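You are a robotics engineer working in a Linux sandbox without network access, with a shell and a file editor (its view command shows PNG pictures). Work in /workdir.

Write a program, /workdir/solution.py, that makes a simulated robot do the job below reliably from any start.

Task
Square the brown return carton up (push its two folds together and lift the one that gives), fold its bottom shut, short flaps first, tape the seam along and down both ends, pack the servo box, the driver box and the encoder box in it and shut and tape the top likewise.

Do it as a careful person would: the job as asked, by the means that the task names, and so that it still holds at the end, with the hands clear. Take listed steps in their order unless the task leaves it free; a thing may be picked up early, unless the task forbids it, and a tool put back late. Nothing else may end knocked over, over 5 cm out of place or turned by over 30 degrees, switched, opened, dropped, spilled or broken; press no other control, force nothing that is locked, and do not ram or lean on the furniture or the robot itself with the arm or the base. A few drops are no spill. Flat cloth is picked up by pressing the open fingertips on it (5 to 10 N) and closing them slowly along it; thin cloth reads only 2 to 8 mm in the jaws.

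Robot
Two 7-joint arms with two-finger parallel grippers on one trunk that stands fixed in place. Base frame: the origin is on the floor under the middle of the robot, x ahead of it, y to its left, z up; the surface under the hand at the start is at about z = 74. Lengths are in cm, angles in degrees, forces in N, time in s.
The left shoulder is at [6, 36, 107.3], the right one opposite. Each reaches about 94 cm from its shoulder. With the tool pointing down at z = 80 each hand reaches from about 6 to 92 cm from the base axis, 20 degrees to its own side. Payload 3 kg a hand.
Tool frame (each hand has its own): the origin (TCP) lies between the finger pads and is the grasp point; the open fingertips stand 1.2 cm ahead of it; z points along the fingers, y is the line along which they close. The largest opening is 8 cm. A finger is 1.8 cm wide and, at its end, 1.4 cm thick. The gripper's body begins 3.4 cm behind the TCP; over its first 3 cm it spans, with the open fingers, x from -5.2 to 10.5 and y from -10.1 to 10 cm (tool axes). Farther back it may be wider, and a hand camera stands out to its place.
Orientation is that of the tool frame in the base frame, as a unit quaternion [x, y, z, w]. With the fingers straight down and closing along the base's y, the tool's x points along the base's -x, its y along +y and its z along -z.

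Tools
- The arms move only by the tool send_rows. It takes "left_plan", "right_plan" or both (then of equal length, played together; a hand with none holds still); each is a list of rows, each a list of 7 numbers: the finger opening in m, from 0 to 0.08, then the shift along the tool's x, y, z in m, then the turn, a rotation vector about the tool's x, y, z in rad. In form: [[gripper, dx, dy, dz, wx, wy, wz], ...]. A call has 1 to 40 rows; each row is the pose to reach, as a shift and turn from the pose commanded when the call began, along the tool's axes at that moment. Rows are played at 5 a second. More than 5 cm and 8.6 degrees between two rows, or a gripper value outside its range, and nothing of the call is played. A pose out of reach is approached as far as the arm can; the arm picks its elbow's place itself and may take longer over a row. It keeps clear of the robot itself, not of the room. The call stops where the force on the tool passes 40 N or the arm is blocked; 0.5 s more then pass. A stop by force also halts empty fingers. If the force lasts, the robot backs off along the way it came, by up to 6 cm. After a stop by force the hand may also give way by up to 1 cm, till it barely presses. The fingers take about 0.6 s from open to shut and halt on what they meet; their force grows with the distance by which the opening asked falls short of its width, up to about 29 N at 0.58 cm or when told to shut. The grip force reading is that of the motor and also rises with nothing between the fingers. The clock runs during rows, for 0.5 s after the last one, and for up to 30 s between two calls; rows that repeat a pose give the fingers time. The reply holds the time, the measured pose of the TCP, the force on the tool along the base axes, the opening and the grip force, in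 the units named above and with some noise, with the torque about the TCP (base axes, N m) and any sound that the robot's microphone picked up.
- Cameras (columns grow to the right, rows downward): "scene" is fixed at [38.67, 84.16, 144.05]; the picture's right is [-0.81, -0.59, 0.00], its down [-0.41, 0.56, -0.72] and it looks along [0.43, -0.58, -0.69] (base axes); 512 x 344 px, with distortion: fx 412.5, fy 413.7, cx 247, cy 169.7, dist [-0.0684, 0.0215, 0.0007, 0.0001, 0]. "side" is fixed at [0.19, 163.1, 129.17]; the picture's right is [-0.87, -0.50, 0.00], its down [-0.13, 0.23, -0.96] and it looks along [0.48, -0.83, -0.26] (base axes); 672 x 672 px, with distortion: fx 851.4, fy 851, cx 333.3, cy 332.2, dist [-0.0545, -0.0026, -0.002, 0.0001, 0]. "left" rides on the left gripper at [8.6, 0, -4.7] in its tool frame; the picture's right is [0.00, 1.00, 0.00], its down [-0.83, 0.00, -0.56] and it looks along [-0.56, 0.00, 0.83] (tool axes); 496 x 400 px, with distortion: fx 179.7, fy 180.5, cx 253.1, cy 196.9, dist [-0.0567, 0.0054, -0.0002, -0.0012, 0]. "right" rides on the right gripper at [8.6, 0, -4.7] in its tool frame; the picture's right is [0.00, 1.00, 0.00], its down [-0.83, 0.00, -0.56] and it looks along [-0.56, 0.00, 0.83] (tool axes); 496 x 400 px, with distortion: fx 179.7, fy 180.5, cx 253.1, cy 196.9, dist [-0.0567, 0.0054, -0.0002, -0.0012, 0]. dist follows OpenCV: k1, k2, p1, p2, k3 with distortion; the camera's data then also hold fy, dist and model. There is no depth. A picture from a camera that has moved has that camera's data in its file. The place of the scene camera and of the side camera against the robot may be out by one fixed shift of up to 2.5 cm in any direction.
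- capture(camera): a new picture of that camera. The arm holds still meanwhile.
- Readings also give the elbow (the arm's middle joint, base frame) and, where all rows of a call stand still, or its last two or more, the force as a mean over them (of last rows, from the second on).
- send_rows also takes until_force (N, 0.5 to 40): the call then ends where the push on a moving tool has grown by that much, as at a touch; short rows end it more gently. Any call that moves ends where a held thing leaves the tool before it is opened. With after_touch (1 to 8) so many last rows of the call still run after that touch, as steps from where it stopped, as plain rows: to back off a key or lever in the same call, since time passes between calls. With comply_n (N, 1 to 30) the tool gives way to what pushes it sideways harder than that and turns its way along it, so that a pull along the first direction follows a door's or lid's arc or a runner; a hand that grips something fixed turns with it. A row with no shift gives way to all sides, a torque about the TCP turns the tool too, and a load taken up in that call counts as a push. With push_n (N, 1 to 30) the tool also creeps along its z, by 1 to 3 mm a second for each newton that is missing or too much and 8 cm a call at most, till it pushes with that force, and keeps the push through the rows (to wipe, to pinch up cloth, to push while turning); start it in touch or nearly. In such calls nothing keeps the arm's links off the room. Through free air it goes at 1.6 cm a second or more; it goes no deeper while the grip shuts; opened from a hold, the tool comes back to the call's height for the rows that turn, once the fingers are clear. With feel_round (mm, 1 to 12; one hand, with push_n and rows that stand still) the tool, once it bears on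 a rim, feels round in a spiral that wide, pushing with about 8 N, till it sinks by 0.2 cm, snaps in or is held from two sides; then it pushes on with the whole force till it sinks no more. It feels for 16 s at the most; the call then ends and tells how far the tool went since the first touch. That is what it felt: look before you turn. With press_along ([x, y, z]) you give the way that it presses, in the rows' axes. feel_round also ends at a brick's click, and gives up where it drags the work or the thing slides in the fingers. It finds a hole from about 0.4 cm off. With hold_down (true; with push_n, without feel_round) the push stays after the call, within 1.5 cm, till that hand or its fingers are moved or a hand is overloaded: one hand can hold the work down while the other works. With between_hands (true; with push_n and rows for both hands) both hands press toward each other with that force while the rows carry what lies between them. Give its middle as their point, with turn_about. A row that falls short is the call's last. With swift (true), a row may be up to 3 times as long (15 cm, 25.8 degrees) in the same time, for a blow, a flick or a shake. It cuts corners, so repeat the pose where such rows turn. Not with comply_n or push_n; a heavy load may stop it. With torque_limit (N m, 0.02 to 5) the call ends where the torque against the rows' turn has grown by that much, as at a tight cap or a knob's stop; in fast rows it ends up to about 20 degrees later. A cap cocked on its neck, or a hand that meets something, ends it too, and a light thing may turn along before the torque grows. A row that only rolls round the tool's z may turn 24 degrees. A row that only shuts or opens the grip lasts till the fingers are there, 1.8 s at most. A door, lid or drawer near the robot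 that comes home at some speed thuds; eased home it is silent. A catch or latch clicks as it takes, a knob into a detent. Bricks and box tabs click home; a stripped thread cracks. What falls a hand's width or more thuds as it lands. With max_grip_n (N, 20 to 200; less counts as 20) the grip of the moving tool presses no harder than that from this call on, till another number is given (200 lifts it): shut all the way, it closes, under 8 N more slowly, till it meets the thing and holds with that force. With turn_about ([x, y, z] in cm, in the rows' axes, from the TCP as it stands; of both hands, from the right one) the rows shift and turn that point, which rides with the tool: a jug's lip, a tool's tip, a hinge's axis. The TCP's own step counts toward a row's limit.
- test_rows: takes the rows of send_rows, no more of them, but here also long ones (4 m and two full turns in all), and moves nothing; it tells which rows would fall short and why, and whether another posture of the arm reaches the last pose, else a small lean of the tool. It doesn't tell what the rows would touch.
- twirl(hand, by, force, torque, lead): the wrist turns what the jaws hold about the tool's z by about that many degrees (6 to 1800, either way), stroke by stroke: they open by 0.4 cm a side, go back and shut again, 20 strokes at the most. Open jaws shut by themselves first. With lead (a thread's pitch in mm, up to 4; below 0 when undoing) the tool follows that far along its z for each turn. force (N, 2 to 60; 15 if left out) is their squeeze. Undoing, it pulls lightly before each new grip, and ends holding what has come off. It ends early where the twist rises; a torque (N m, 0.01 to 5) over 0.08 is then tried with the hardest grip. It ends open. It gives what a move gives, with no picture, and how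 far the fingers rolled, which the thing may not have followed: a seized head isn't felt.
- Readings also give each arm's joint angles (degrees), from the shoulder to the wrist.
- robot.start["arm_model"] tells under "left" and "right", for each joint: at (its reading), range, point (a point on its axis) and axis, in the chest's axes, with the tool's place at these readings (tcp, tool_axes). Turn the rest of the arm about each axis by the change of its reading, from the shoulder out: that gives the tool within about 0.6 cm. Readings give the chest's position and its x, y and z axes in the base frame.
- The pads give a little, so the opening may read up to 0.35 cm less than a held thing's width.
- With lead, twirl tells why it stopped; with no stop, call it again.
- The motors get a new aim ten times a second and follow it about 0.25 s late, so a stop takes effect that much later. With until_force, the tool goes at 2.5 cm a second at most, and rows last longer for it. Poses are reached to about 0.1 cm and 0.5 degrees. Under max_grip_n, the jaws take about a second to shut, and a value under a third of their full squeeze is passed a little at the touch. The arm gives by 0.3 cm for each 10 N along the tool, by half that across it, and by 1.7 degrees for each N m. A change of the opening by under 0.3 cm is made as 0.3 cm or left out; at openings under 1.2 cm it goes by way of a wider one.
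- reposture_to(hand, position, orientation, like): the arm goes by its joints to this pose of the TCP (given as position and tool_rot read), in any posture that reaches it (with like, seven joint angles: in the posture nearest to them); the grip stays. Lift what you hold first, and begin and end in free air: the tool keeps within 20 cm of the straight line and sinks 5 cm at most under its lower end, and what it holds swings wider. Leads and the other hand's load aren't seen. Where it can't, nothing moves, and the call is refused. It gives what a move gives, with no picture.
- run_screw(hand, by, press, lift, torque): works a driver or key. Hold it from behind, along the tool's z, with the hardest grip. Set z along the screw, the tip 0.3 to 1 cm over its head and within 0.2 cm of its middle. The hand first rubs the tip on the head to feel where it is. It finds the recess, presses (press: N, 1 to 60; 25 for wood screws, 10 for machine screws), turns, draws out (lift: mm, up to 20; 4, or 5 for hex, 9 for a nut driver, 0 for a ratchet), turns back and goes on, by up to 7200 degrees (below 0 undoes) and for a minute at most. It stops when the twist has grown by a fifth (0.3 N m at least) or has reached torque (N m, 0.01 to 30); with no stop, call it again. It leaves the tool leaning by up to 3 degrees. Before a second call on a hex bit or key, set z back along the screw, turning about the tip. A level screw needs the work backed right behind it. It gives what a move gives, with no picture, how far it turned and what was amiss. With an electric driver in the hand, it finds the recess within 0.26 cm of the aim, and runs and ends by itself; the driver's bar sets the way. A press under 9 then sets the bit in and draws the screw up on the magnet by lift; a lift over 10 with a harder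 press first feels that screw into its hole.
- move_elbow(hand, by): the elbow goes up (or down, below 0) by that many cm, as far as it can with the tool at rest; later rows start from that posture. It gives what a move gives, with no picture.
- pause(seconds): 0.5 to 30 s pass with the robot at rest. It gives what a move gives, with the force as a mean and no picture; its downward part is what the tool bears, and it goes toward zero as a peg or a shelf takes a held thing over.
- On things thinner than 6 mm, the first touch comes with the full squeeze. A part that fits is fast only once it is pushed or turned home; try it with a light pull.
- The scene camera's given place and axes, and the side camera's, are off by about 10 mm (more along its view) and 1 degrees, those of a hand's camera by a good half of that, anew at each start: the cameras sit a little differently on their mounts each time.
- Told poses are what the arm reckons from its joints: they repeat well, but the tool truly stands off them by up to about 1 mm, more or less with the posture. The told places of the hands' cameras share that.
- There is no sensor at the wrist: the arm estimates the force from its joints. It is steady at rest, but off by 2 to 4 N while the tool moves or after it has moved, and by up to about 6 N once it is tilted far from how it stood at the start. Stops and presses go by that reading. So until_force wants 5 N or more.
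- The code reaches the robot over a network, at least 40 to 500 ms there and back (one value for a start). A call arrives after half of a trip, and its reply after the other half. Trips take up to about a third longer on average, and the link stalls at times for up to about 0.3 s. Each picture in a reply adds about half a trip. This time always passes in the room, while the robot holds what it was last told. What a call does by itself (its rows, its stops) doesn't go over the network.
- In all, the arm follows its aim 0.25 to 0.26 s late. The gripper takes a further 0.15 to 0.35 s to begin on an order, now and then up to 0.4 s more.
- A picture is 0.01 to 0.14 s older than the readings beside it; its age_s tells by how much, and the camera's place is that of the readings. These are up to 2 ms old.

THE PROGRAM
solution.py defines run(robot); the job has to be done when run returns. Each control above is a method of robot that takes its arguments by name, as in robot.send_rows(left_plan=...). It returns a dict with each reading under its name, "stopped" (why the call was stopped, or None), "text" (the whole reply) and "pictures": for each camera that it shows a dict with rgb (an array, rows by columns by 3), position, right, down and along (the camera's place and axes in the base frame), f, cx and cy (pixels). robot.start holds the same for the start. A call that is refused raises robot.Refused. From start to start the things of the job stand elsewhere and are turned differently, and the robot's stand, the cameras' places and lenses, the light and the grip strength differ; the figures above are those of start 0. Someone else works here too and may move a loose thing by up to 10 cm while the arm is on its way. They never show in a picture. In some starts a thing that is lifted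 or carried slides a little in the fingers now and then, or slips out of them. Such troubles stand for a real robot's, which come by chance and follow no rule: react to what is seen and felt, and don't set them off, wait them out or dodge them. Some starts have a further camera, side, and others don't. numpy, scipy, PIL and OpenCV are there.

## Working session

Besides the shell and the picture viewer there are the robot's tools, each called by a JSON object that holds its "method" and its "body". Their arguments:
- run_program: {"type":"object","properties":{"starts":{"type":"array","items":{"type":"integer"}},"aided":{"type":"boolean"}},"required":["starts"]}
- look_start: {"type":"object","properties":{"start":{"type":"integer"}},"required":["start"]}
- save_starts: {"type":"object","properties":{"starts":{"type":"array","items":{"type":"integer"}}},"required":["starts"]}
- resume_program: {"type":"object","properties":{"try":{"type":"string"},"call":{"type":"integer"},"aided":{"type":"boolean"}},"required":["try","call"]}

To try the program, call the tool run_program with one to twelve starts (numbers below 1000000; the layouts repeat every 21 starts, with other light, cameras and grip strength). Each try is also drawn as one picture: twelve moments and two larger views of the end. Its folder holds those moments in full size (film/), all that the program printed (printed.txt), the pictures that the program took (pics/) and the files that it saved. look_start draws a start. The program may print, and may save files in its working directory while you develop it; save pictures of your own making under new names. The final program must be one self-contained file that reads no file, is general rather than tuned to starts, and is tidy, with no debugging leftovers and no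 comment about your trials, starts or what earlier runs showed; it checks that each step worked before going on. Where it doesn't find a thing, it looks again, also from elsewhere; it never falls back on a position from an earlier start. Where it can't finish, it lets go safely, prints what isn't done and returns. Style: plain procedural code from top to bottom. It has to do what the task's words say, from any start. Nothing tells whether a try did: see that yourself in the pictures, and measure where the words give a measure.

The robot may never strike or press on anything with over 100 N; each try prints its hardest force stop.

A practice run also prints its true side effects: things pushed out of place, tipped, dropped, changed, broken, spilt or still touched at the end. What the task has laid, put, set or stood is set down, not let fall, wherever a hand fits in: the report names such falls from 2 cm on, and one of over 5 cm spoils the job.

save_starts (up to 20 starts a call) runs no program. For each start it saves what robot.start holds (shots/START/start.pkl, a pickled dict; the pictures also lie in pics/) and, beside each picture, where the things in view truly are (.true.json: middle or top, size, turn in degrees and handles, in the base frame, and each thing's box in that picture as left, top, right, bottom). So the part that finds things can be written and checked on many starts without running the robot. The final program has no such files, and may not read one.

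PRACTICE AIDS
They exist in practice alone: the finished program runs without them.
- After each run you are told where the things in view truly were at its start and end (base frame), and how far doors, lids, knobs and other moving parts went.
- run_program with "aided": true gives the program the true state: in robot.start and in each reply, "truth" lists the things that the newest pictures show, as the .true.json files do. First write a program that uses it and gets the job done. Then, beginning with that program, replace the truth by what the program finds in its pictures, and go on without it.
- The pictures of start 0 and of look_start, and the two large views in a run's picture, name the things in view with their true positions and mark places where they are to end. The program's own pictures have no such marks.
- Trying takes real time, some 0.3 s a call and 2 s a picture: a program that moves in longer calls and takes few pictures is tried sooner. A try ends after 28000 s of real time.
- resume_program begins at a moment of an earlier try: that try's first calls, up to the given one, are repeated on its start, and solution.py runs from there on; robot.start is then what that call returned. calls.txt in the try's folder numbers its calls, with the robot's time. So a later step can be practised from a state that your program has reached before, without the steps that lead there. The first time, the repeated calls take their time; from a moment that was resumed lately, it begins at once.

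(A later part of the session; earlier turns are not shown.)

```bash
cd /workdir; cat src/b_things.py
```

```text
# ------------------------------------------------------------------ finding the things

GUN, FLAT = 'tape gun', 'flat carton'
# How far the left, right, far and near flap are folded in.
UNFOLDED, FOLDED, SHUT, SPREAD = (0, 0, 0, 0), (88, 88, 38, 38), (90, 90, 90, 90), (-65, -65, -52, -52)
GUN_PLATE = [(8.0, 4.1), (-4.0, 3.7), (-4.0, -2.1), (6.7, -2.2), (14.6, 4.3)]    # on top when the gun is toppled
DEPTH = WALL / 2 + FLAP    # from the middle of the walls to the tips of unfolded flaps
TOPS = {**{name: size[2] for name, size in BOXES.items()}, GUN: 5.35, FLAT: 0.9}


def strokes(points, height):
    """Thin blocks that stand for an edge through those points."""
    points = [at_height(point, height) for point in points]
    return [np.array([a, b - a, 0.02 * unit(np.cross(b - a, Z)), 0.02 * Z]) for a, b in zip(points, points[1:])]


def ring(x, y, radius, angles):
    return strokes([[x, y, 0] + radius * heading(angle) for angle in angles], TABLE + TOPS[GUN])


def size_of(name, toppled):
    length, width, height = BOXES[name]
    return (length, height, width) if toppled else (length, width, height)


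def shape_of(name, toppled=False, ground=TABLE):
    """A thing as it lies at the start, or toppled: the gun on its other side, a box on a long side."""
    if name == GUN and toppled:
        blocks = [block((-15.25, -4.0), (0.78, 2.82), (TABLE + 0.9, TABLE + 3.2))]
        blocks += strokes(GUN_PLATE, TABLE + 5.5) + ring(3.7, -0.92, 5.35, range(195, 346, 25))
    elif name == GUN:
        blocks = [block((-15.25, -2.5), (-2.82, -0.78), (TABLE + 1.75, TABLE + 4.05))]
        blocks += ring(3.7, 0.92, 3.62, np.linspace(0, 360, 17)) + ring(3.7, 0.92, 5.35, np.linspace(0, 360, 17))
    elif name == FLAT:
        blocks = [block(np.array([-0.5, 0.5]) * (LENGTH + WIDTH), (-DEPTH, DEPTH), (TABLE, TABLE + TOPS[name]))]
    else:
        length, width, height = size_of(name, toppled)
        ends, top = (-length / 2, length / 2), ground + height
        bottom = ground if ground == TABLE else top - 0.02    # inside the carton only its lid shows
        stripe = block(ends, (-0.43 * width, -0.335 * width), (top, top + 0.02))
        blocks = [block(ends, (-width / 2, width / 2), (bottom, top))] + ([] if toppled else [stripe])
    return lambda: blocks


def ways_to_lie(name):
    return (False, True) if name in now.fallen else (False,)


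def thing_at(centre, yaw, toppled=False, **more):
    along = heading(yaw)
    return SimpleNamespace(centre=at_height(centre, 0.0), yaw=yaw, along=along, across=np.cross(along, Z),
                           toppled=toppled, **more)


def colours_at(view, points):
    """The colours of those points, and NaN where the view does not show them."""
    spots = pixels(view, points)
    shown = (values_at(view.clear, spots) > 0) & ((points - view.eye) @ view.axes[:, 2] > 5)
    return np.where(shown[..., None], values_at(view.colour, spots), np.nan)


def from_above(views, height):
    """A grid over the table at that height, and its colours against the table's own."""
    xs, ys = np.arange(now.edge, now.edge + 46, 0.5), np.arange(-42, 86, 0.5)
    grid = np.stack(np.meshgrid(xs, ys, [TABLE + height], indexing='ij'), axis=-1)[:, :, 0]
    total, count = np.zeros(grid.shape), np.full(grid.shape[:2], 0.05)
    for view in views:
        colours = colours_at(view, grid)
        shown = np.isfinite(colours[..., 0])
        table = colours[shown & (abs(grid[..., 0] - now.edge - 16) < 13) & (abs(grid[..., 1] - 30) < 52)]
        if len(table) > 100:
            palest = table[np.argsort(table[:, 1] + table[:, 2])[len(table) // 20:len(table) // 3]]
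            weight = shown * (30 / np.linalg.norm(grid - view.eye, axis=2)) ** 3
            total += weight[..., None] * np.nan_to_num(colours - np.median(palest, axis=0))
            count += weight
    return grid, total / count[..., None]


def likeness(views, name):
    """A grid over the table, and how much that thing's colours show round each of its places, 1 being plenty."""
    def blurred(image, radius):
        return cv2.GaussianBlur(image, (0, 0), 2 * radius, borderType=cv2.BORDER_CONSTANT)

    grid, colours = from_above(views, TOPS[name])
    red, yellow = colours[..., 1], colours[..., 2]
    if name == 'servo box':
        score = blurred(np.clip(-2 * np.maximum(red, yellow), 0, 0.5), 2)
    elif name == 'driver box':
        score = blurred(np.clip(2 * np.minimum(-red, yellow + 0.05), 0, 0.5), 2)
    elif name == 'encoder box':    # white, with a red stripe
        ground = cv2.morphologyEx(red, cv2.MORPH_OPEN, np.ones((5, 5)))
        white = maximum_filter(np.hypot(ground, yellow), 5) < 0.22
        score = 20 * blurred(np.clip(red - ground - 0.04, 0, 0.2) * white, 1.5)
    elif name == GUN:
        score = blurred(np.clip(red - yellow, 0, 0.6), 3)
    else:
        score = blurred(np.exp(-((red - 0.17) ** 2 + (yellow - 0.22) ** 2) / 0.12 ** 2), 7)
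    return grid, score


def slit_darkness(views, flat):
    """How dark the slits between the flaps are where they should lie."""
    ends = np.r_[np.arange(5.5, 11, 0.5), -np.arange(5.5, 11, 0.5)]
    points = (at_height(flat.centre, TABLE + 1.3) + ends[:, None, None] * flat.across
              + ((WIDTH - LENGTH) / 2 + np.arange(-1.2, 1.3, 0.1))[:, None] * flat.along)
    greys = np.concatenate([colours_at(view, points)[..., 0] for view in views])
    greys = greys[np.isfinite(greys).all(axis=1)]
    return np.sum(np.median(greys, axis=1) - greys.min(axis=1))


def spot(views, name, *places):
    """Where the views show that thing lying on the table, at one of those places or elsewhere, or None."""
    def fitted(toppled):
        shape = shape_of(name, toppled)
        turns = np.arange(0, 180 if name == FLAT else 360, 10 if name in BOXES else 5)
        guesses = search(near, shape, np.r_[place[:2], 0.0], 3.0 if name in BOXES else 6.0, turns)
        return *best_fit(near, shape, guesses, [2, 2, 10], split=name == GUN), toppled

    grid, colour = likeness(views, name)
    peaks = (colour == maximum_filter(colour, 11)) & (colour > 0.04)
    for place in [*places, *grid[peaks][np.argsort(-colour[peaks])[:4]]]:
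        place = at_height(place, TABLE + TOPS[name])
        near = [view for view in views if np.isfinite(colours_at(view, place)[0])]
        near = sorted(near, key=lambda view: np.linalg.norm(view.eye - place))[:4]
        if not near:
            continue
        score, fit, toppled = max(map(fitted, ways_to_lie(name)), key=lambda found: found[0])
        hue = colour[np.linalg.norm(grid[..., :2] - fit[:2], axis=2) < 2].max(initial=0)
        if score > 0.55 and hue > 0.04:
            both_ways = [thing_at(fit, wrapped(fit[2] + turn), toppled, score=score) for turn in (0, 180)]
            now.seen[name] = max(both_ways, key=partial(slit_darkness, near)) if name == FLAT else both_ways[0]
            return now.seen[name]
    return None


def still_there(view, name):
    """Whether a picture from just over the grip shows the thing where it was seen."""
    thing, shape = now.seen[name], shape_of(name)
    if name == GUN:    # its handle is red up to the roll
        colours = colours_at(view, at_height(thing.centre + 1.8 * thing.across, TABLE + 4)
                             + np.outer([-10, -7, -4.5, 0.5], thing.along))
        return list(colours[:, 1] - colours[:, 2] > 0.45) == [True, True, True, False]
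    guesses = search([view], shape, np.r_[thing.centre[:2], thing.yaw], 0.6, (-4, -2, 0, 2, 4))
    return best_fit([view], shape, guesses, [0.3, 0.3, 2])[0] > 0.35


def survey(shift=0.0):
    """Pictures of the whole table from both hands."""
    rest_both()
    views = []
    for pair in SURVEY:
        move_both([looking(np.add(eye, [0, shift, abs(shift)]), target) for eye, target in pair])
        views += [photo(hand) for hand in HANDS]
    rest_both()
    return views


def find_table():
    """Calibrates both cameras, finds the table's front edge and chooses the site of the work."""
    def edge():
        return [block((0, 0.02), (-35, 45), (TABLE - 0.02, TABLE))]

    views = survey()
    for hand in HANDS:
        calibrate([view for view in views if view.hand == hand])
    guesses = search(views, edge, np.array([55.0, SITE_Y, 0.0]), (11.4, 0), np.arange(-6, 7), keep=3)
    score, fit = best_fit(views, edge, guesses, [1, 0.01, 2])
    if score < 0.3:
        raise Trouble("the table's edge was not seen")
    now.edge, now.site = fit[0], np.array([fit[0] + 9.5, SITE_Y, 0.0])
    for name in TOPS:
        spot(views, name)


def hand_for(place):
    return 'left' if place[1] > SITE_Y else 'right'


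def look_down(hand, place, back, up, bearing=0.0):
    """A picture of that place from so far back toward the shoulder, or round from there, and so far up."""
    target = at_height(place, TABLE + 2)
    away = heading(yaw_of(target - SHOULDER[hand]) + bearing)
    poses = [looking(target - (back + more) * away + up * Z, target) for more in range(30)]
    now.opening[hand] = 8.0
    travel(hand, next((pose for pose in poses if within_reach(hand, pose)), poses[-1]))
    return photo(hand)


def find(name):
    """Looks closely at a thing where it was last seen, and over the whole table when it is not there."""
    back, up = (9, 18) if name in BOXES else (12, 25)
    for shift in (0, 0, 3, -3):
        if name in now.seen:
            expected = now.seen.pop(name).centre
            hand = {GUN: 'right', FLAT: 'left'}.get(name) or hand_for(expected)
            views = [look_down(hand, expected, back, up, bearing) for bearing in (-45 * SIDE[hand], 0)]
            thing = spot(views, name, expected)
            if thing and np.linalg.norm(thing.centre - expected) < 6:
                return thing
        if name not in now.seen:
            spot(survey(shift), name)
    raise Trouble('the %s was not found' % name)


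def hinges(carton, end, short):
    """The hinge's middle and the outward direction of the left hand's flap and of the right hand's."""
    out, half = (carton.along, LENGTH / 2) if short else (carton.across, WIDTH / 2)
    middle = at_height(carton.centre, RIM[end] - BOARD * short)
    return [(middle + half * out, out), (middle - half * out, -out)]


def carton_shape(state):
    """The carton lying on a long wall, open or with its far end shut, or standing with its bottom or top up."""
    half_x, half_y = LENGTH / 2 + BOARD, WIDTH / 2 + BOARD

    def lying(shear):
        body = block((-half_x, half_x), (-DEPTH if state == 'open' else -WALL / 2 - BOARD, DEPTH), (TABLE, TABLE + 2 * half_y))
        body[0, 0] -= WIDTH / 2 * sin(shear)
        body[3] = WIDTH * X * sin(shear) + (WIDTH * cos(shear) + 2 * BOARD) * Z
        return [body]

    def standing(shear, *folds):
        blocks = [block((-half_x, half_x), (-half_y, half_y), (TABLE, RIM[state]))]
        flaps = [flap for short in (True, False) for flap in hinges(thing_at(0 * X, 0), state, short)]
        for (hinge, out), fold, length in zip(flaps, folds, (WIDTH, WIDTH, LENGTH, LENGTH)):
            side = np.cross(Z, out) * (length - 0.5)
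            blocks.append([hinge - side / 2, side, FLAP * (Z * cos(fold) - out * sin(fold)),
                           BOARD * (out * cos(fold) + Z * sin(fold))])
        return np.array(blocks) @ np.array([X, Y + X * sin(shear), Z])

    return standing if state in RIM else lying


def fit_carton(views, expected, reach):
    """The carton in that state, within reach of where it is expected, with its shear and the folds of its flaps."""
    def refolded(fit):
        for i in range(4, len(fit)):
            options = [np.r_[fit[:i], fold, fit[i + 1:]] for fold in np.arange(-78, 95 if i < 6 else 60, 6)]
            fit = max(options, key=lambda fit: support(views, shape, fit) - 4e-4 * abs(fit[i] - folds[i - 4]))
        return fit

    state, shape, folds = expected.state, carton_shape(expected.state), expected.folds
    if state in now.taped:
        shape, folds = lambda shear: carton_shape(state)(shear, *SHUT), ()
    spread = [2, 2, 10, 2 if state in RIM else 8] + [15] * len(folds)
    fits = []
    for shear in range(-87, 15, 6) if state == 'open' else [0]:
        fits += search(views, shape, np.r_[expected.centre[:2], expected.yaw, shear, folds], reach,
                       np.arange(-reach, reach + 1) * 4, keep=3)
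    fits = sorted(fits, key=lambda fit: -support(views, shape, fit))[:5]
    for _ in range(2):
        score, fit = best_fit(views, shape, map(refolded, fits), spread)
        fits = [fit]
    return thing_at(fit, fit[2], shear=fit[3], folds=fit[4:], score=score, views=views, state=state)


def carton_views(carton, round_by):
    """Two pictures from opposite corners; the left hand takes both where the right cannot take one."""
    centre, yaw, top = carton.centre, carton.yaw, RIM.get(carton.state, TABLE + 11)
    target = at_height(centre, (TABLE + top) / 2 + 2)
    offsets = [(-17, 21), (-17, -21)] if yaw < 130 else [(-20, 15), (12, 21)]
    both_hands = yaw < 130 and 'right' not in now.held
    if both_hands:
        round_by += np.clip(yaw - 90, -20, 25)
    eyes = [at_height(centre, top + 22) + turned(Z, round_by) @ [*offset, 0] for offset in offsets]
    now.opening['left'] = 8.0
    if both_hands:
        now.opening['right'] = 8.0
        travel_both([looking(eye, target) for eye in eyes])
        return [photo(hand) for hand in HANDS]
    if 'right' not in now.held:
        rest('right')
    views = []
    for eye in eyes[::-1]:
        travel('left', looking(np.maximum(eye, -3.0), target))    # not too near the right arm
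        views.append(photo('left'))
    return views


def expect(state, folds=(), centre=None, yaw=90.0):
    """Notes how the carton will be after the coming move: near that place, or else near the site."""
    before = now.carton if now.carton and now.carton.views else None
    now.carton = thing_at(now.site if centre is None else centre, yaw, state=state, folds=folds, views=None,
                          before=before)


def expect_folds(folds):
    expect(now.carton.state, folds, now.carton.centre, now.carton.yaw)


def find_carton():
    """The carton as it was found last, or as it is found anew if something may have touched it since.

    After a move that was broken off it may as well be as it was before that move, or half way.
    """
    expected = now.carton
    if expected.views:
        return expected
    options = [expected]
    if now.broken_off and expected.before:
        before = expected.before
        options += [before, thing_at((before.centre + expected.centre) / 2, (before.yaw + expected.yaw) / 2,
                                     state=expected.state, folds=expected.folds)]
    for round_by, reach in ((0, 5), (15, 12), (-15, 12)):
        fits, views = [], None
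        for option in options:
            if not views or np.linalg.norm(option.centre - expected.centre) > 6:
                views = carton_views(option, round_by)
            fits.append(fit_carton(views, option, reach))
            if fits[-1].score > 0.65:
                break
        carton = max(fits, key=lambda fit: fit.score)
        if carton.score > 0.45:
            now.carton, now.broken_off = carton, False
            return carton
    raise Trouble('the carton was not found')
```

```bash
cd /workdir; sed -n 1,440p src/c_job.py
```

```text
# ------------------------------------------------------------------ the boxes

def box_axes(camera_yaw, raise_camera, roll=0.0):
    """Tool axes with the camera toward that yaw and raised, then rolled about the camera's heading."""
    side = heading(camera_yaw)
    return turned(side, roll) @ leaning(-side, raise_camera, side)


def box_grip(hand, box, height, tilts):
    """The first grip across the box, among those tilts, that the hand reaches, or None."""
    yaws = sorted((box.yaw, box.yaw + 180), key=lambda yaw: abs(wrapped(yaw - 180 + 45 * SIDE[hand])))
    for raise_camera, roll in tilts:
        for yaw in yaws:
            axes = box_axes(yaw, raise_camera, roll)
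            tips = max(height, TABLE + 0.3 + abs(axes[2]) @ [FINGER_WIDTH / 2, 4.8, 0])
            pose = tips_at(at_height(box.centre, tips), axes)
            if within_reach(hand, pose) and within_reach(hand, shifted(pose, 8 * Z)):
                return SimpleNamespace(pose=pose, tips=tips, raise_camera=raise_camera)
    return None


def packing_grip(hand, name, box):
    return box_grip(hand, box, TABLE + size_of(name, box.toppled)[2] - 1.05, [(9, 0)])


def pick_up(hand, name, pose, width):
    """Comes down with open jaws to that pose and shuts them on a thing of that width, if it still lies there."""
    now.opening[hand] = min(width + (2.8 if name == GUN else 2.2), 8.0)
    travel(hand, shifted(pose, 5 * Z), pose[0][2] + 10)
    if not now.seen[name].toppled and not still_there(photo(hand), name):
        raise Trouble('the %s has been moved' % name)
    if move(hand, pose, step=0.5, until_force=12):
        raise Trouble('the fingers came down on the ' + name)
    if abs(set_jaws(hand, 0.0, max_grip=200 if name == GUN else 20) - width) > 0.5:
        set_jaws(hand, width + 2.2)
        raise Trouble('the jaws missed the ' + name)
    now.held[hand] = SimpleNamespace(name=name, pose=pose, width=width)


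def release(hand, gap):
    set_jaws(hand, now.held.pop(hand).width + gap)


def put_down(hand, pose, height):
    """Carries what the hand holds to that pose, lifted by that height, and leaves it there."""
    name = now.held[hand].name
    move(hand, *over_the_top(hand, shifted(pose, 1.2 * Z), pose[0][2] + height), step=2.5, turn=5)
    move(hand, pose, step=0.4, until_force=14)
    release(hand, 2.2)
    move(hand, shifted(now.pose[hand], 8 * Z))
    now.seen[name] = thing_at(pose[0] + 4 * (name == GUN) * X, 0.0)


def drag_box(hand, name, box, way):
    """Draws a box that cannot be gripped where it lies that way, with the fingertips on its lid."""
    near_edge = box.centre + (1.0 + 1.8 * (way @ box.along) ** 2) * way
    on_lid = tips_at(at_height(near_edge, TABLE + size_of(name, box.toppled)[2] + 0.6), leaning(way, 45, -way))
    if stretch(hand, on_lid) > 1.04:
        raise Trouble('the %s is out of reach' % name)
    now.opening[hand] = 1.5
    travel(hand, shifted(on_lid, 3 * Z + 3 * way))
    move(hand, shifted(on_lid, 1.2 * Z))
    if not move(hand, shifted(on_lid, -0.6 * Z), step=0.15, until_force=6):
        raise Trouble('the %s was not felt' % name)
    move(hand, shifted(now.pose[hand], -0.2 * Z), shifted(now.pose[hand], -0.2 * Z + 7 * way), step=0.8)
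    now.seen[name] = thing_at(box.centre + 6 * way, box.yaw)


def shift_box(name, box):
    """Brings a box to a place beside the work where it is easy to reach, or nearer to one."""
    hand = hand_for(box.centre)
    _, width, height = size_of(name, box.toppled)
    tilts = sorted(itertools.product((0, 10, 20, 30, -10, -20), (0, 8, -8, 16, -16)),
                   key=lambda tilt: abs(tilt[0]) + 2 * abs(tilt[1]))
    grip = box_grip(hand, box, TABLE + max(1.5, height - 2.2), tilts)
    if grip is None:
        return drag_box(hand, name, box, unit(at_height(SHOULDER[hand] - box.centre, 0.0)))
    for place in free_places(hand, name, box):
        down = box_grip(hand, place, grip.tips + 0.1, [(grip.raise_camera, 0)])
        if down and packing_grip(hand, name, thing_at(place.centre + X, place.yaw)):
            pick_up(hand, name, grip.pose, width)
            return put_down(hand, down.pose, 5.0)
    raise Trouble('there is no room for the ' + name)


def free_places(hand, name, box):
    """Places beside the work that are clear of the other boxes, the handiest first."""
    xs, ys = ((-1, 6, 13), range(58, 78, 3)) if hand == 'left' else ((-3, 9), [-18.5])
    others = [now.seen[other].centre for other in BOXES if other != name and other in now.seen]
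    places = [thing_at([now.site[0] + x, y], yaw) for yaw in (0, 45 * SIDE[hand]) for x in xs for y in ys]
    places = [place for place in places if all(np.linalg.norm(place.centre - other) > 11.5 for other in others)]
    return sorted(places, key=lambda place: np.linalg.norm(place.centre - box.centre) + 3 * place.centre[0] + abs(place.yaw))


def extent(box, size, direction):
    """How far an oblong of that length and width, turned as the box is, reaches that way from its middle."""
    return (size[0] * abs(box.along @ direction) + size[1] * abs(box.across @ direction)) / 2


def in_the_way(name, box):
    half_x, half_y = (extent(box, BOXES[name], direction) for direction in (X, Y))
    beside = box.centre[1] - SITE_Y
    if beside < 0:
        return beside + half_y > -33.0
    return beside - half_y < (30.0 if box.centre[0] - half_x < now.site[0] + 13 else 22.0)


def move_aside(name):
    for _ in range(4):
        box = now.seen.get(name) or find(name)
        if not in_the_way(name, box):
            return rest(hand_for(box.centre))
        shift_box(name, find(name))
        find(name)
    raise Trouble('the %s is still in the way' % name)


# Each box's place along the carton, and at that place the hand's roll and the fingertips' least height over the floor.
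PACKING = {'driver box': (-5.7, -16, 3.1), 'encoder box': (-0.9, -3, 3.75), 'servo box': (5.3, 22, 3.7)}


def look_inside(hand, carton, name):
    """Notes where that box lies in the carton, if it does, and where those packed before lie now."""
    views = [look_down(hand, carton.centre, back, 27, bearing) for back, bearing in ((4, -45 * SIDE[hand]), (8, 0))]
    for other in [*now.packed, name]:
        place, reach = (now.packed[other].centre, 1.8) if other in now.packed else (carton.centre, (4.2, 7.8))
        taken = [box.centre[:2] for known, box in now.packed.items() if known != other]
        for toppled in ways_to_lie(other):
            lid = shape_of(other, toppled, FLOOR - 0.1)
            guesses = search(views, lid, np.r_[place[:2], 0.0], reach, np.arange(0, 360, 6), keep=8)
            guesses = [guess for guess in guesses if all(math.dist(guess[:2], centre) > 3 for centre in taken)]
            score, fit = best_fit(views, lid, guesses[:4], [2, 2, 10]) if guesses else (0, None)
            if score > 0.62:
                now.packed[other] = thing_at(fit, fit[2], toppled)
                break
    if name not in now.packed:    # lying askew or on another box, it is known by its colours alone
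        grid, colour = likeness(views, name)
        colour *= (abs((grid - carton.centre) @ carton.along) < 9) & (abs((grid - carton.centre) @ carton.across) < 5)
        if colour.max() > 0.16:
            now.packed[name] = thing_at(grid[colour == colour.max()][0], carton.yaw + 90)
    rest(hand)
    return name in now.packed


def packing_pose(name, size, carton):
    """The pose that sets a box across the carton, clear of those packed before, and how far it may stay above that."""
    def gaps(along):
        return {other: abs((box.centre - carton.centre) @ carton.along - along) - size[1] / 2
                - extent(box, size_of(other, box.toppled), carton.along) for other, box in now.packed.items()}

    def crowding(along):
        """Beside a high box there should also be room for a finger."""
        return 1e-3 * abs(along - PACKING[name][0]) + sum(
            20 * max(0.65 - gap, 0) ** 2 + (size_of(other, now.packed[other].toppled)[2] > 3.6) * max(2 - gap, 0) ** 2
            for other, gap in gaps(along).items())

    places, rolls, heights = zip(*PACKING.values())
    along = min(np.linspace(places[0], places[-1], 111), key=crowding)
    tips = FLOOR + max(np.interp(along, places, heights), size[2] - 0.5)
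    pose = tips_at(at_height(carton.centre + along * carton.along + 0.4 * carton.across, tips),
                   box_axes(yaw_of(carton.across), 9, np.interp(along, places, rolls)))
    return pose, 1.2 if min(gaps(along).values(), default=1) > 0 else 4.0


def fetch(name, carton):
    """Picks a box up, having brought it clear of the carton's flaps and within reach; tells the hand and the size."""
    for _ in range(5):
        box = find(name)
        hand, size = hand_for(box.centre), size_of(name, box.toppled)
        grip = packing_grip(hand, name, box)
        if all(abs((box.centre - carton.centre) @ way) < half + FLAP - 1 + extent(box, (6, 20), way)
               for way, half in ((carton.along, LENGTH / 2), (carton.across, WIDTH / 2))):
            drag_box(hand, name, box, SIDE[hand] * Y)
        elif grip is None:
            shift_box(name, box)
        else:
            pick_up(hand, name, grip.pose, size[1])
            return hand, size
    raise Trouble('the %s is out of reach' % name)


def pack(name):
    """Lowers a box into the carton until the hand's body is nearly on the rim."""
    carton = find_carton()
    if name in now.fallen:
        box = spot(survey(), name)
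        if (box is None or np.linalg.norm(box.centre - carton.centre) < LENGTH / 2) and look_inside('left', carton, name):
            return
    rest_both()
    hand, size = fetch(name, carton)
    expect_folds(carton.folds)
    start, (down, leeway) = now.pose[hand], packing_pose(name, size, carton)
    above = at_height(down[0], RIM['top'] + 10), down[1]
    move(hand, shifted(start, Z), step=0.5)
    move(hand, (at_height(start[0], above[0][2]), start[1]), above, step=3, turn=6)
    move(hand, down, step=0.5, until_force=9)
    if now.pose[hand][0][2] > down[0][2] + leeway:
        raise Trouble('the %s did not go into the carton' % name)
    release(hand, 0.6)
    del now.seen[name]
    move(hand, shifted(now.pose[hand], 2 * Z - down[1][:, 2]), step=0.6)
    move(hand, shifted(now.pose[hand], 12 * Z), step=2)
    if not look_inside(hand, carton, name):
        now.fallen.add(name)
        raise Trouble('the %s was not seen in the carton' % name)


# ------------------------------------------------------------------ the tape gun

GUN_GRIP = np.array([-4.3, -1.8, 0.0])    # in the gun's frame: x to its head, z up while it lies
GUN_ROLLER = np.array([14.15, -5.15, 0.0])
GUN_HEIGHT = TABLE + 2.9
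GUN_IN_HAND = turned(Y, 17.5) @ DOWN    # the gun's weight swings its handle up against the camera


def gun_grip(gun):
    axes = turned(Z, gun.yaw)
    return at_height(gun.centre + axes @ GUN_GRIP, GUN_HEIGHT), axes @ leaning(-X, 16.5, -X)


def turn_gun_over(gun):
    """Lifts the toppled gun by the end of its handle until it hangs, and lays it down on its other side."""
    tail = at_height(gun.centre + turned(Z, gun.yaw) @ [-13.2, 1.8, 0], TABLE + 2.2)
    camera = 1 if within_reach('right', (tail, tool_axes(-Z, gun.along))) else -1    # toward the head, or away
    pick_up('right', GUN, (tail, tool_axes(-Z, camera * gun.along)), 2.25)
    hanging = at_height(gun_park().centre - 1.8 * Y, TABLE + 32), leaning(-X, 45, -camera * X)
    move('right', *over_the_top('right', hanging, TABLE + 33), step=1.5, turn=4)
    move('right', shifted(hanging, -6 * Z), step=0.4, until_force=6)
    top = now.pose['right'][0]
    length = top[2] - TABLE
    move('right', *[(at_height(top - (length + 3) * sin(tilt) * X, TABLE + length * cos(tilt) + 2.9 * sin(tilt)),
                     leaning(-X, 45 - tilt / 2, -camera * X)) for tilt in range(3, 91, 3)])
    release('right', 2.2)
    move('right', shifted(now.pose['right'], 8 * Z))
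    now.seen[GUN] = thing_at(now.pose['right'][0] + 14 * X, 0.0)


def find_gun():
    for _ in range(3):
        gun = find(GUN)
        if not gun.toppled:
            return gun
        turn_gun_over(gun)
    raise Trouble('the tape gun lies on its wrong side')


def take_gun():
    if 'right' not in now.held:
        gun = find_gun()
        pick_up('right', GUN, gun_grip(gun), 2.25)
        now.gun_home = now.gun_home or gun
        move('right', shifted(now.pose['right'], 2.5 * Z), step=0.5)


def lay_gun(place):
    """Sees to it that the gun lies at that place."""
    for _ in range(3):
        if 'right' in now.held:
            put_down('right', gun_grip(place), 2.5)
        gun = find_gun()
        if now.gun_home and np.linalg.norm(gun.centre - place.centre) < 2.5 and abs(wrapped(gun.yaw - place.yaw)) < 12:
            return rest('right')
        take_gun()
    raise Trouble('the tape gun does not lie where it should')


def gun_park():
    return thing_at([now.site[0] + 18, -7.5], 0.0)


def park_gun():
    take_gun()
    lay_gun(gun_park())


def roller_at(point, seam, slope):
    """The right hand's pose with the gun's roller there and its handle sloping from upright toward seam."""
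    head = -Z * cos(slope) - seam * sin(slope)
    back = -seam * cos(slope) + Z * sin(slope)
    gun_axes = np.column_stack([head, back, np.cross(head, back)])
    return point - gun_axes @ (GUN_ROLLER - GUN_GRIP), gun_axes @ GUN_IN_HAND.T


# ------------------------------------------------------------------ squaring and turning the carton

SLIT, AJAR = 2.0, 15.0    # angles between the walls: of the flat carton, and of one that is barely open


def drag_flat():
    """Slides the flat carton to the site, with its bottom flaps toward the robot."""
    for _ in range(8):
        flat = find(FLAT)
        turn = wrapped(-90 - flat.yaw)
        if abs(turn) < 4 and np.linalg.norm(flat.centre - now.site) < 1.5:
            return flat
        end = DOWN if turn > -100 else turned(Z, 180) @ DOWN
        start = turned(Z, -turn) @ end
        travel('left', tips_at(at_height(flat.centre, TABLE + 2.8), start), TABLE + 14)
        if not move('left', tips_at(at_height(flat.centre, TABLE), start), until_force=6):
            raise Trouble('the flat carton was not felt')
        height = now.pose['left'][0][2] - 0.4
        on_the_way = [(at_height(now.site, height), start)] if abs(turn) > 40 else []
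        move('left', (at_height(flat.centre, height), start), *on_the_way, (at_height(now.site, height), end),
             step=1.5, turn=4)
        move('left', shifted(now.pose['left'], 12 * Z))
        now.seen[FLAT] = thing_at(now.site, -90.0)
    raise Trouble('the flat carton would not slide to its place')


def on_folds(corner, e, angle, gap, opened):
    """Both hands at the folds of the tube when it is open by that angle, with that gap at each.

    corner is the right hinge of the wall on the table, and e points to the right along that wall.
    A flat tube only gives where fingertips' edges bear on it at the height of its hinges. If it had
    already been opened a little, the right fingers bear on it with their sides, and if farther, end on.
    """
    tip_up = np.interp(angle, [85, 100, 135], [0, 8, 22])
    to_left = LENGTH * (Z * sin(tip_up) - e * cos(tip_up))
    to_right = WIDTH * (e * cos(angle - tip_up) + Z * sin(angle - tip_up))
    line = unit(to_right - to_left)
    left_axes = leaning(-e, np.interp(angle, [10, 50, 75, 100, 135], [6, 20, 26, 42, 62]), -e)
    left = corner + to_left + np.interp(angle, [30, 90], [-0.04, 0.8]) * (1 - tip_up / 22) * Z
    left += FINGER_WIDTH / 2 * left_axes[:, 0] - gap * (e if angle < 50 else line)
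    right_axes = leaning(e, 60 if opened > AJAR else 12, -e)
    edge = -FINGER_WIDTH / 2 * right_axes[:, 0] - (0.14 if opened <= SLIT else 0.7) * Z
    right = corner + to_right + (0.2 * line if opened > AJAR else edge) + gap * line
    return tips_at(left, left_axes), tips_at(right, right_axes)


def feel_table(hand, pose):
    """Touches the table under that pose; tells how much higher it lies than reckoned."""
    lowest = (pose[0] + TIP * pose[1][:, 2])[2] - FINGER_WIDTH / 2 * abs(pose[1][2, 0])
    touching = shifted(pose, (TABLE - lowest) * Z)
    move(hand, shifted(touching, 0.5 * Z), step=1.5)
    touched = move(hand, shifted(touching, -0.6 * Z), step=0.07, until_force=6)
    error = measured(hand)[0][2] - touching[0][2]
    move(hand, shifted(touching, (error + 0.3) * Z))
    if not touched or abs(error) > 0.45:
        raise Trouble('the table was not felt beside the fold')
    return error


def push_folds(centre, e, opened, most, least):
    """Pushes the folds together until the tube is open by most, and follows them back to least."""
    def hands(angle, gap):
        slid = WIDTH * (cos(opened) - cos(np.clip(angle, opened, max(opened, 60))))
        return [shifted(pose, error * Z) for pose, error in zip(on_folds(corner + slid * e, e, angle, gap, opened), errors)]

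    def sweep(start, end):
        move_both(*[hands(angle, np.interp(angle, [10, 40, 90], [-0.75, -0.6, -0.3]))
                    for angle in np.linspace(start, end, int(abs(end - start) / 3) + 2)[1:]])

    def squeeze():
        return (force('right') - force('left') - free) @ e / 2

    corner = at_height(centre, TABLE + BOARD) + e * (LENGTH - WIDTH * cos(opened)) / 2
    errors = [0.0, 0.0]
    rest_both()
    now.opening.update(left=4.0, right=4.0)
    travel_both(both_shifted(hands(opened, 1.8), 5 * Z), TABLE + 16 + WIDTH * sin(opened))
    errors = [feel_table(hand, pose) if hand == 'left' or opened <= SLIT else 0.0
              for hand, pose in zip(HANDS, hands(opened, 1.8))]
    move_both(hands(opened, 1.2), step=1.3 if opened > AJAR else 0.3)
    free = force('right') - force('left')
    angle = opened + 6
    move_both(hands(opened, -0.55), hands(angle, -0.75), step=0.2)
    if opened <= AJAR:
        first = squeeze()
        if first < 4:
            raise Trouble('the folds were not felt')
        sweep(angle, 26)
        angle = 26
        if squeeze() > first + 5:
            sweep(angle, opened)
            move_both(hands(opened, 1.5), step=0.5)
            raise Trouble('the folds did not give')
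    expect('open')
    sweep(angle, most)
    sweep(most, least)
    left, right = hands(least - 16, 2.5)
    move_both((shifted(left, 2 * Z), shifted(right, 3 * Z)), step=1)


def square_up():
    """Lifts the fold that gives, then bends the creases past square so that the tube stays open."""
    for _ in range(5):
        tube = now.carton and find_carton()
        opened = 90 + tube.shear if tube else SLIT
        if opened > 74:
            return
        if opened > AJAR:
            push_folds(tube.centre, -tube.along, opened, 135, 86)
        elif opened > 6:
            push_folds(tube.centre, -tube.along, opened, 66, 30)
        else:
            now.carton = None
            flat = drag_flat()
            push_folds(flat.centre, flat.along, SLIT, 66, 30)
    raise Trouble('the carton sprang back')


def roll_over(carton, start, end, rolls, lean=8.0, opening=4.0, lift=5.0):
    """Holds the carton between both hands at its short walls and rolls it a quarter turn away from the robot.

    start and end are the places of the middle between the hands before and after; it ends square to the robot.
    """
    def hands(middle, half, roll):
        along = heading(np.interp(roll, rolls, [carton.yaw, 90]))
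        return [tips_at(middle + out * (half + FINGER_WIDTH / 2 * sin(lean)),
                        turned(along, roll) @ leaning(out, 90 - lean, Z)) for out in (along, -along)]

    half = LENGTH / 2 + BOARD
    now.opening.update(left=opening, right=opening)
    travel_both(hands(start + 12 * Z, half + 3.5, rolls[0]))
    move_both(hands(start, half + 2.5, rolls[0]), step=3)
    move_both(hands(start, half + 0.8, rolls[0]), step=0.6)
    before = force('left') - force('right')
    for squeeze in np.arange(0.1, 1.4, 0.2):
        move_both(hands(start, half - squeeze, rolls[0]), step=0.4)
        if (force('left') - force('right') - before) @ carton.along / 2 > 7:
            break
    else:
        raise Trouble('the carton was not felt between the hands')
    move_both(*[hands(start + (end + Z - start) * k + Z * lift * sin(180 * k) ** 0.6, half - squeeze,
                      np.interp(k, [0.05, 0.9], rolls)) for k in np.linspace(0, 1, 25)[1:]])
    move_both(hands(end, half - squeeze, rolls[1]), step=0.3)
    move_both(hands(end, half + 2.5, rolls[1]), step=0.7)
    move_both(hands(end + 14 * Z, half + 4, rolls[1]))


def check_state(state):
    if find_carton().state != state:
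        raise Trouble('the carton did not roll over')


def stand_bottom_up():
    tube = find_carton()
    if tube.state == 'open':
        expect('bottom', UNFOLDED)
```

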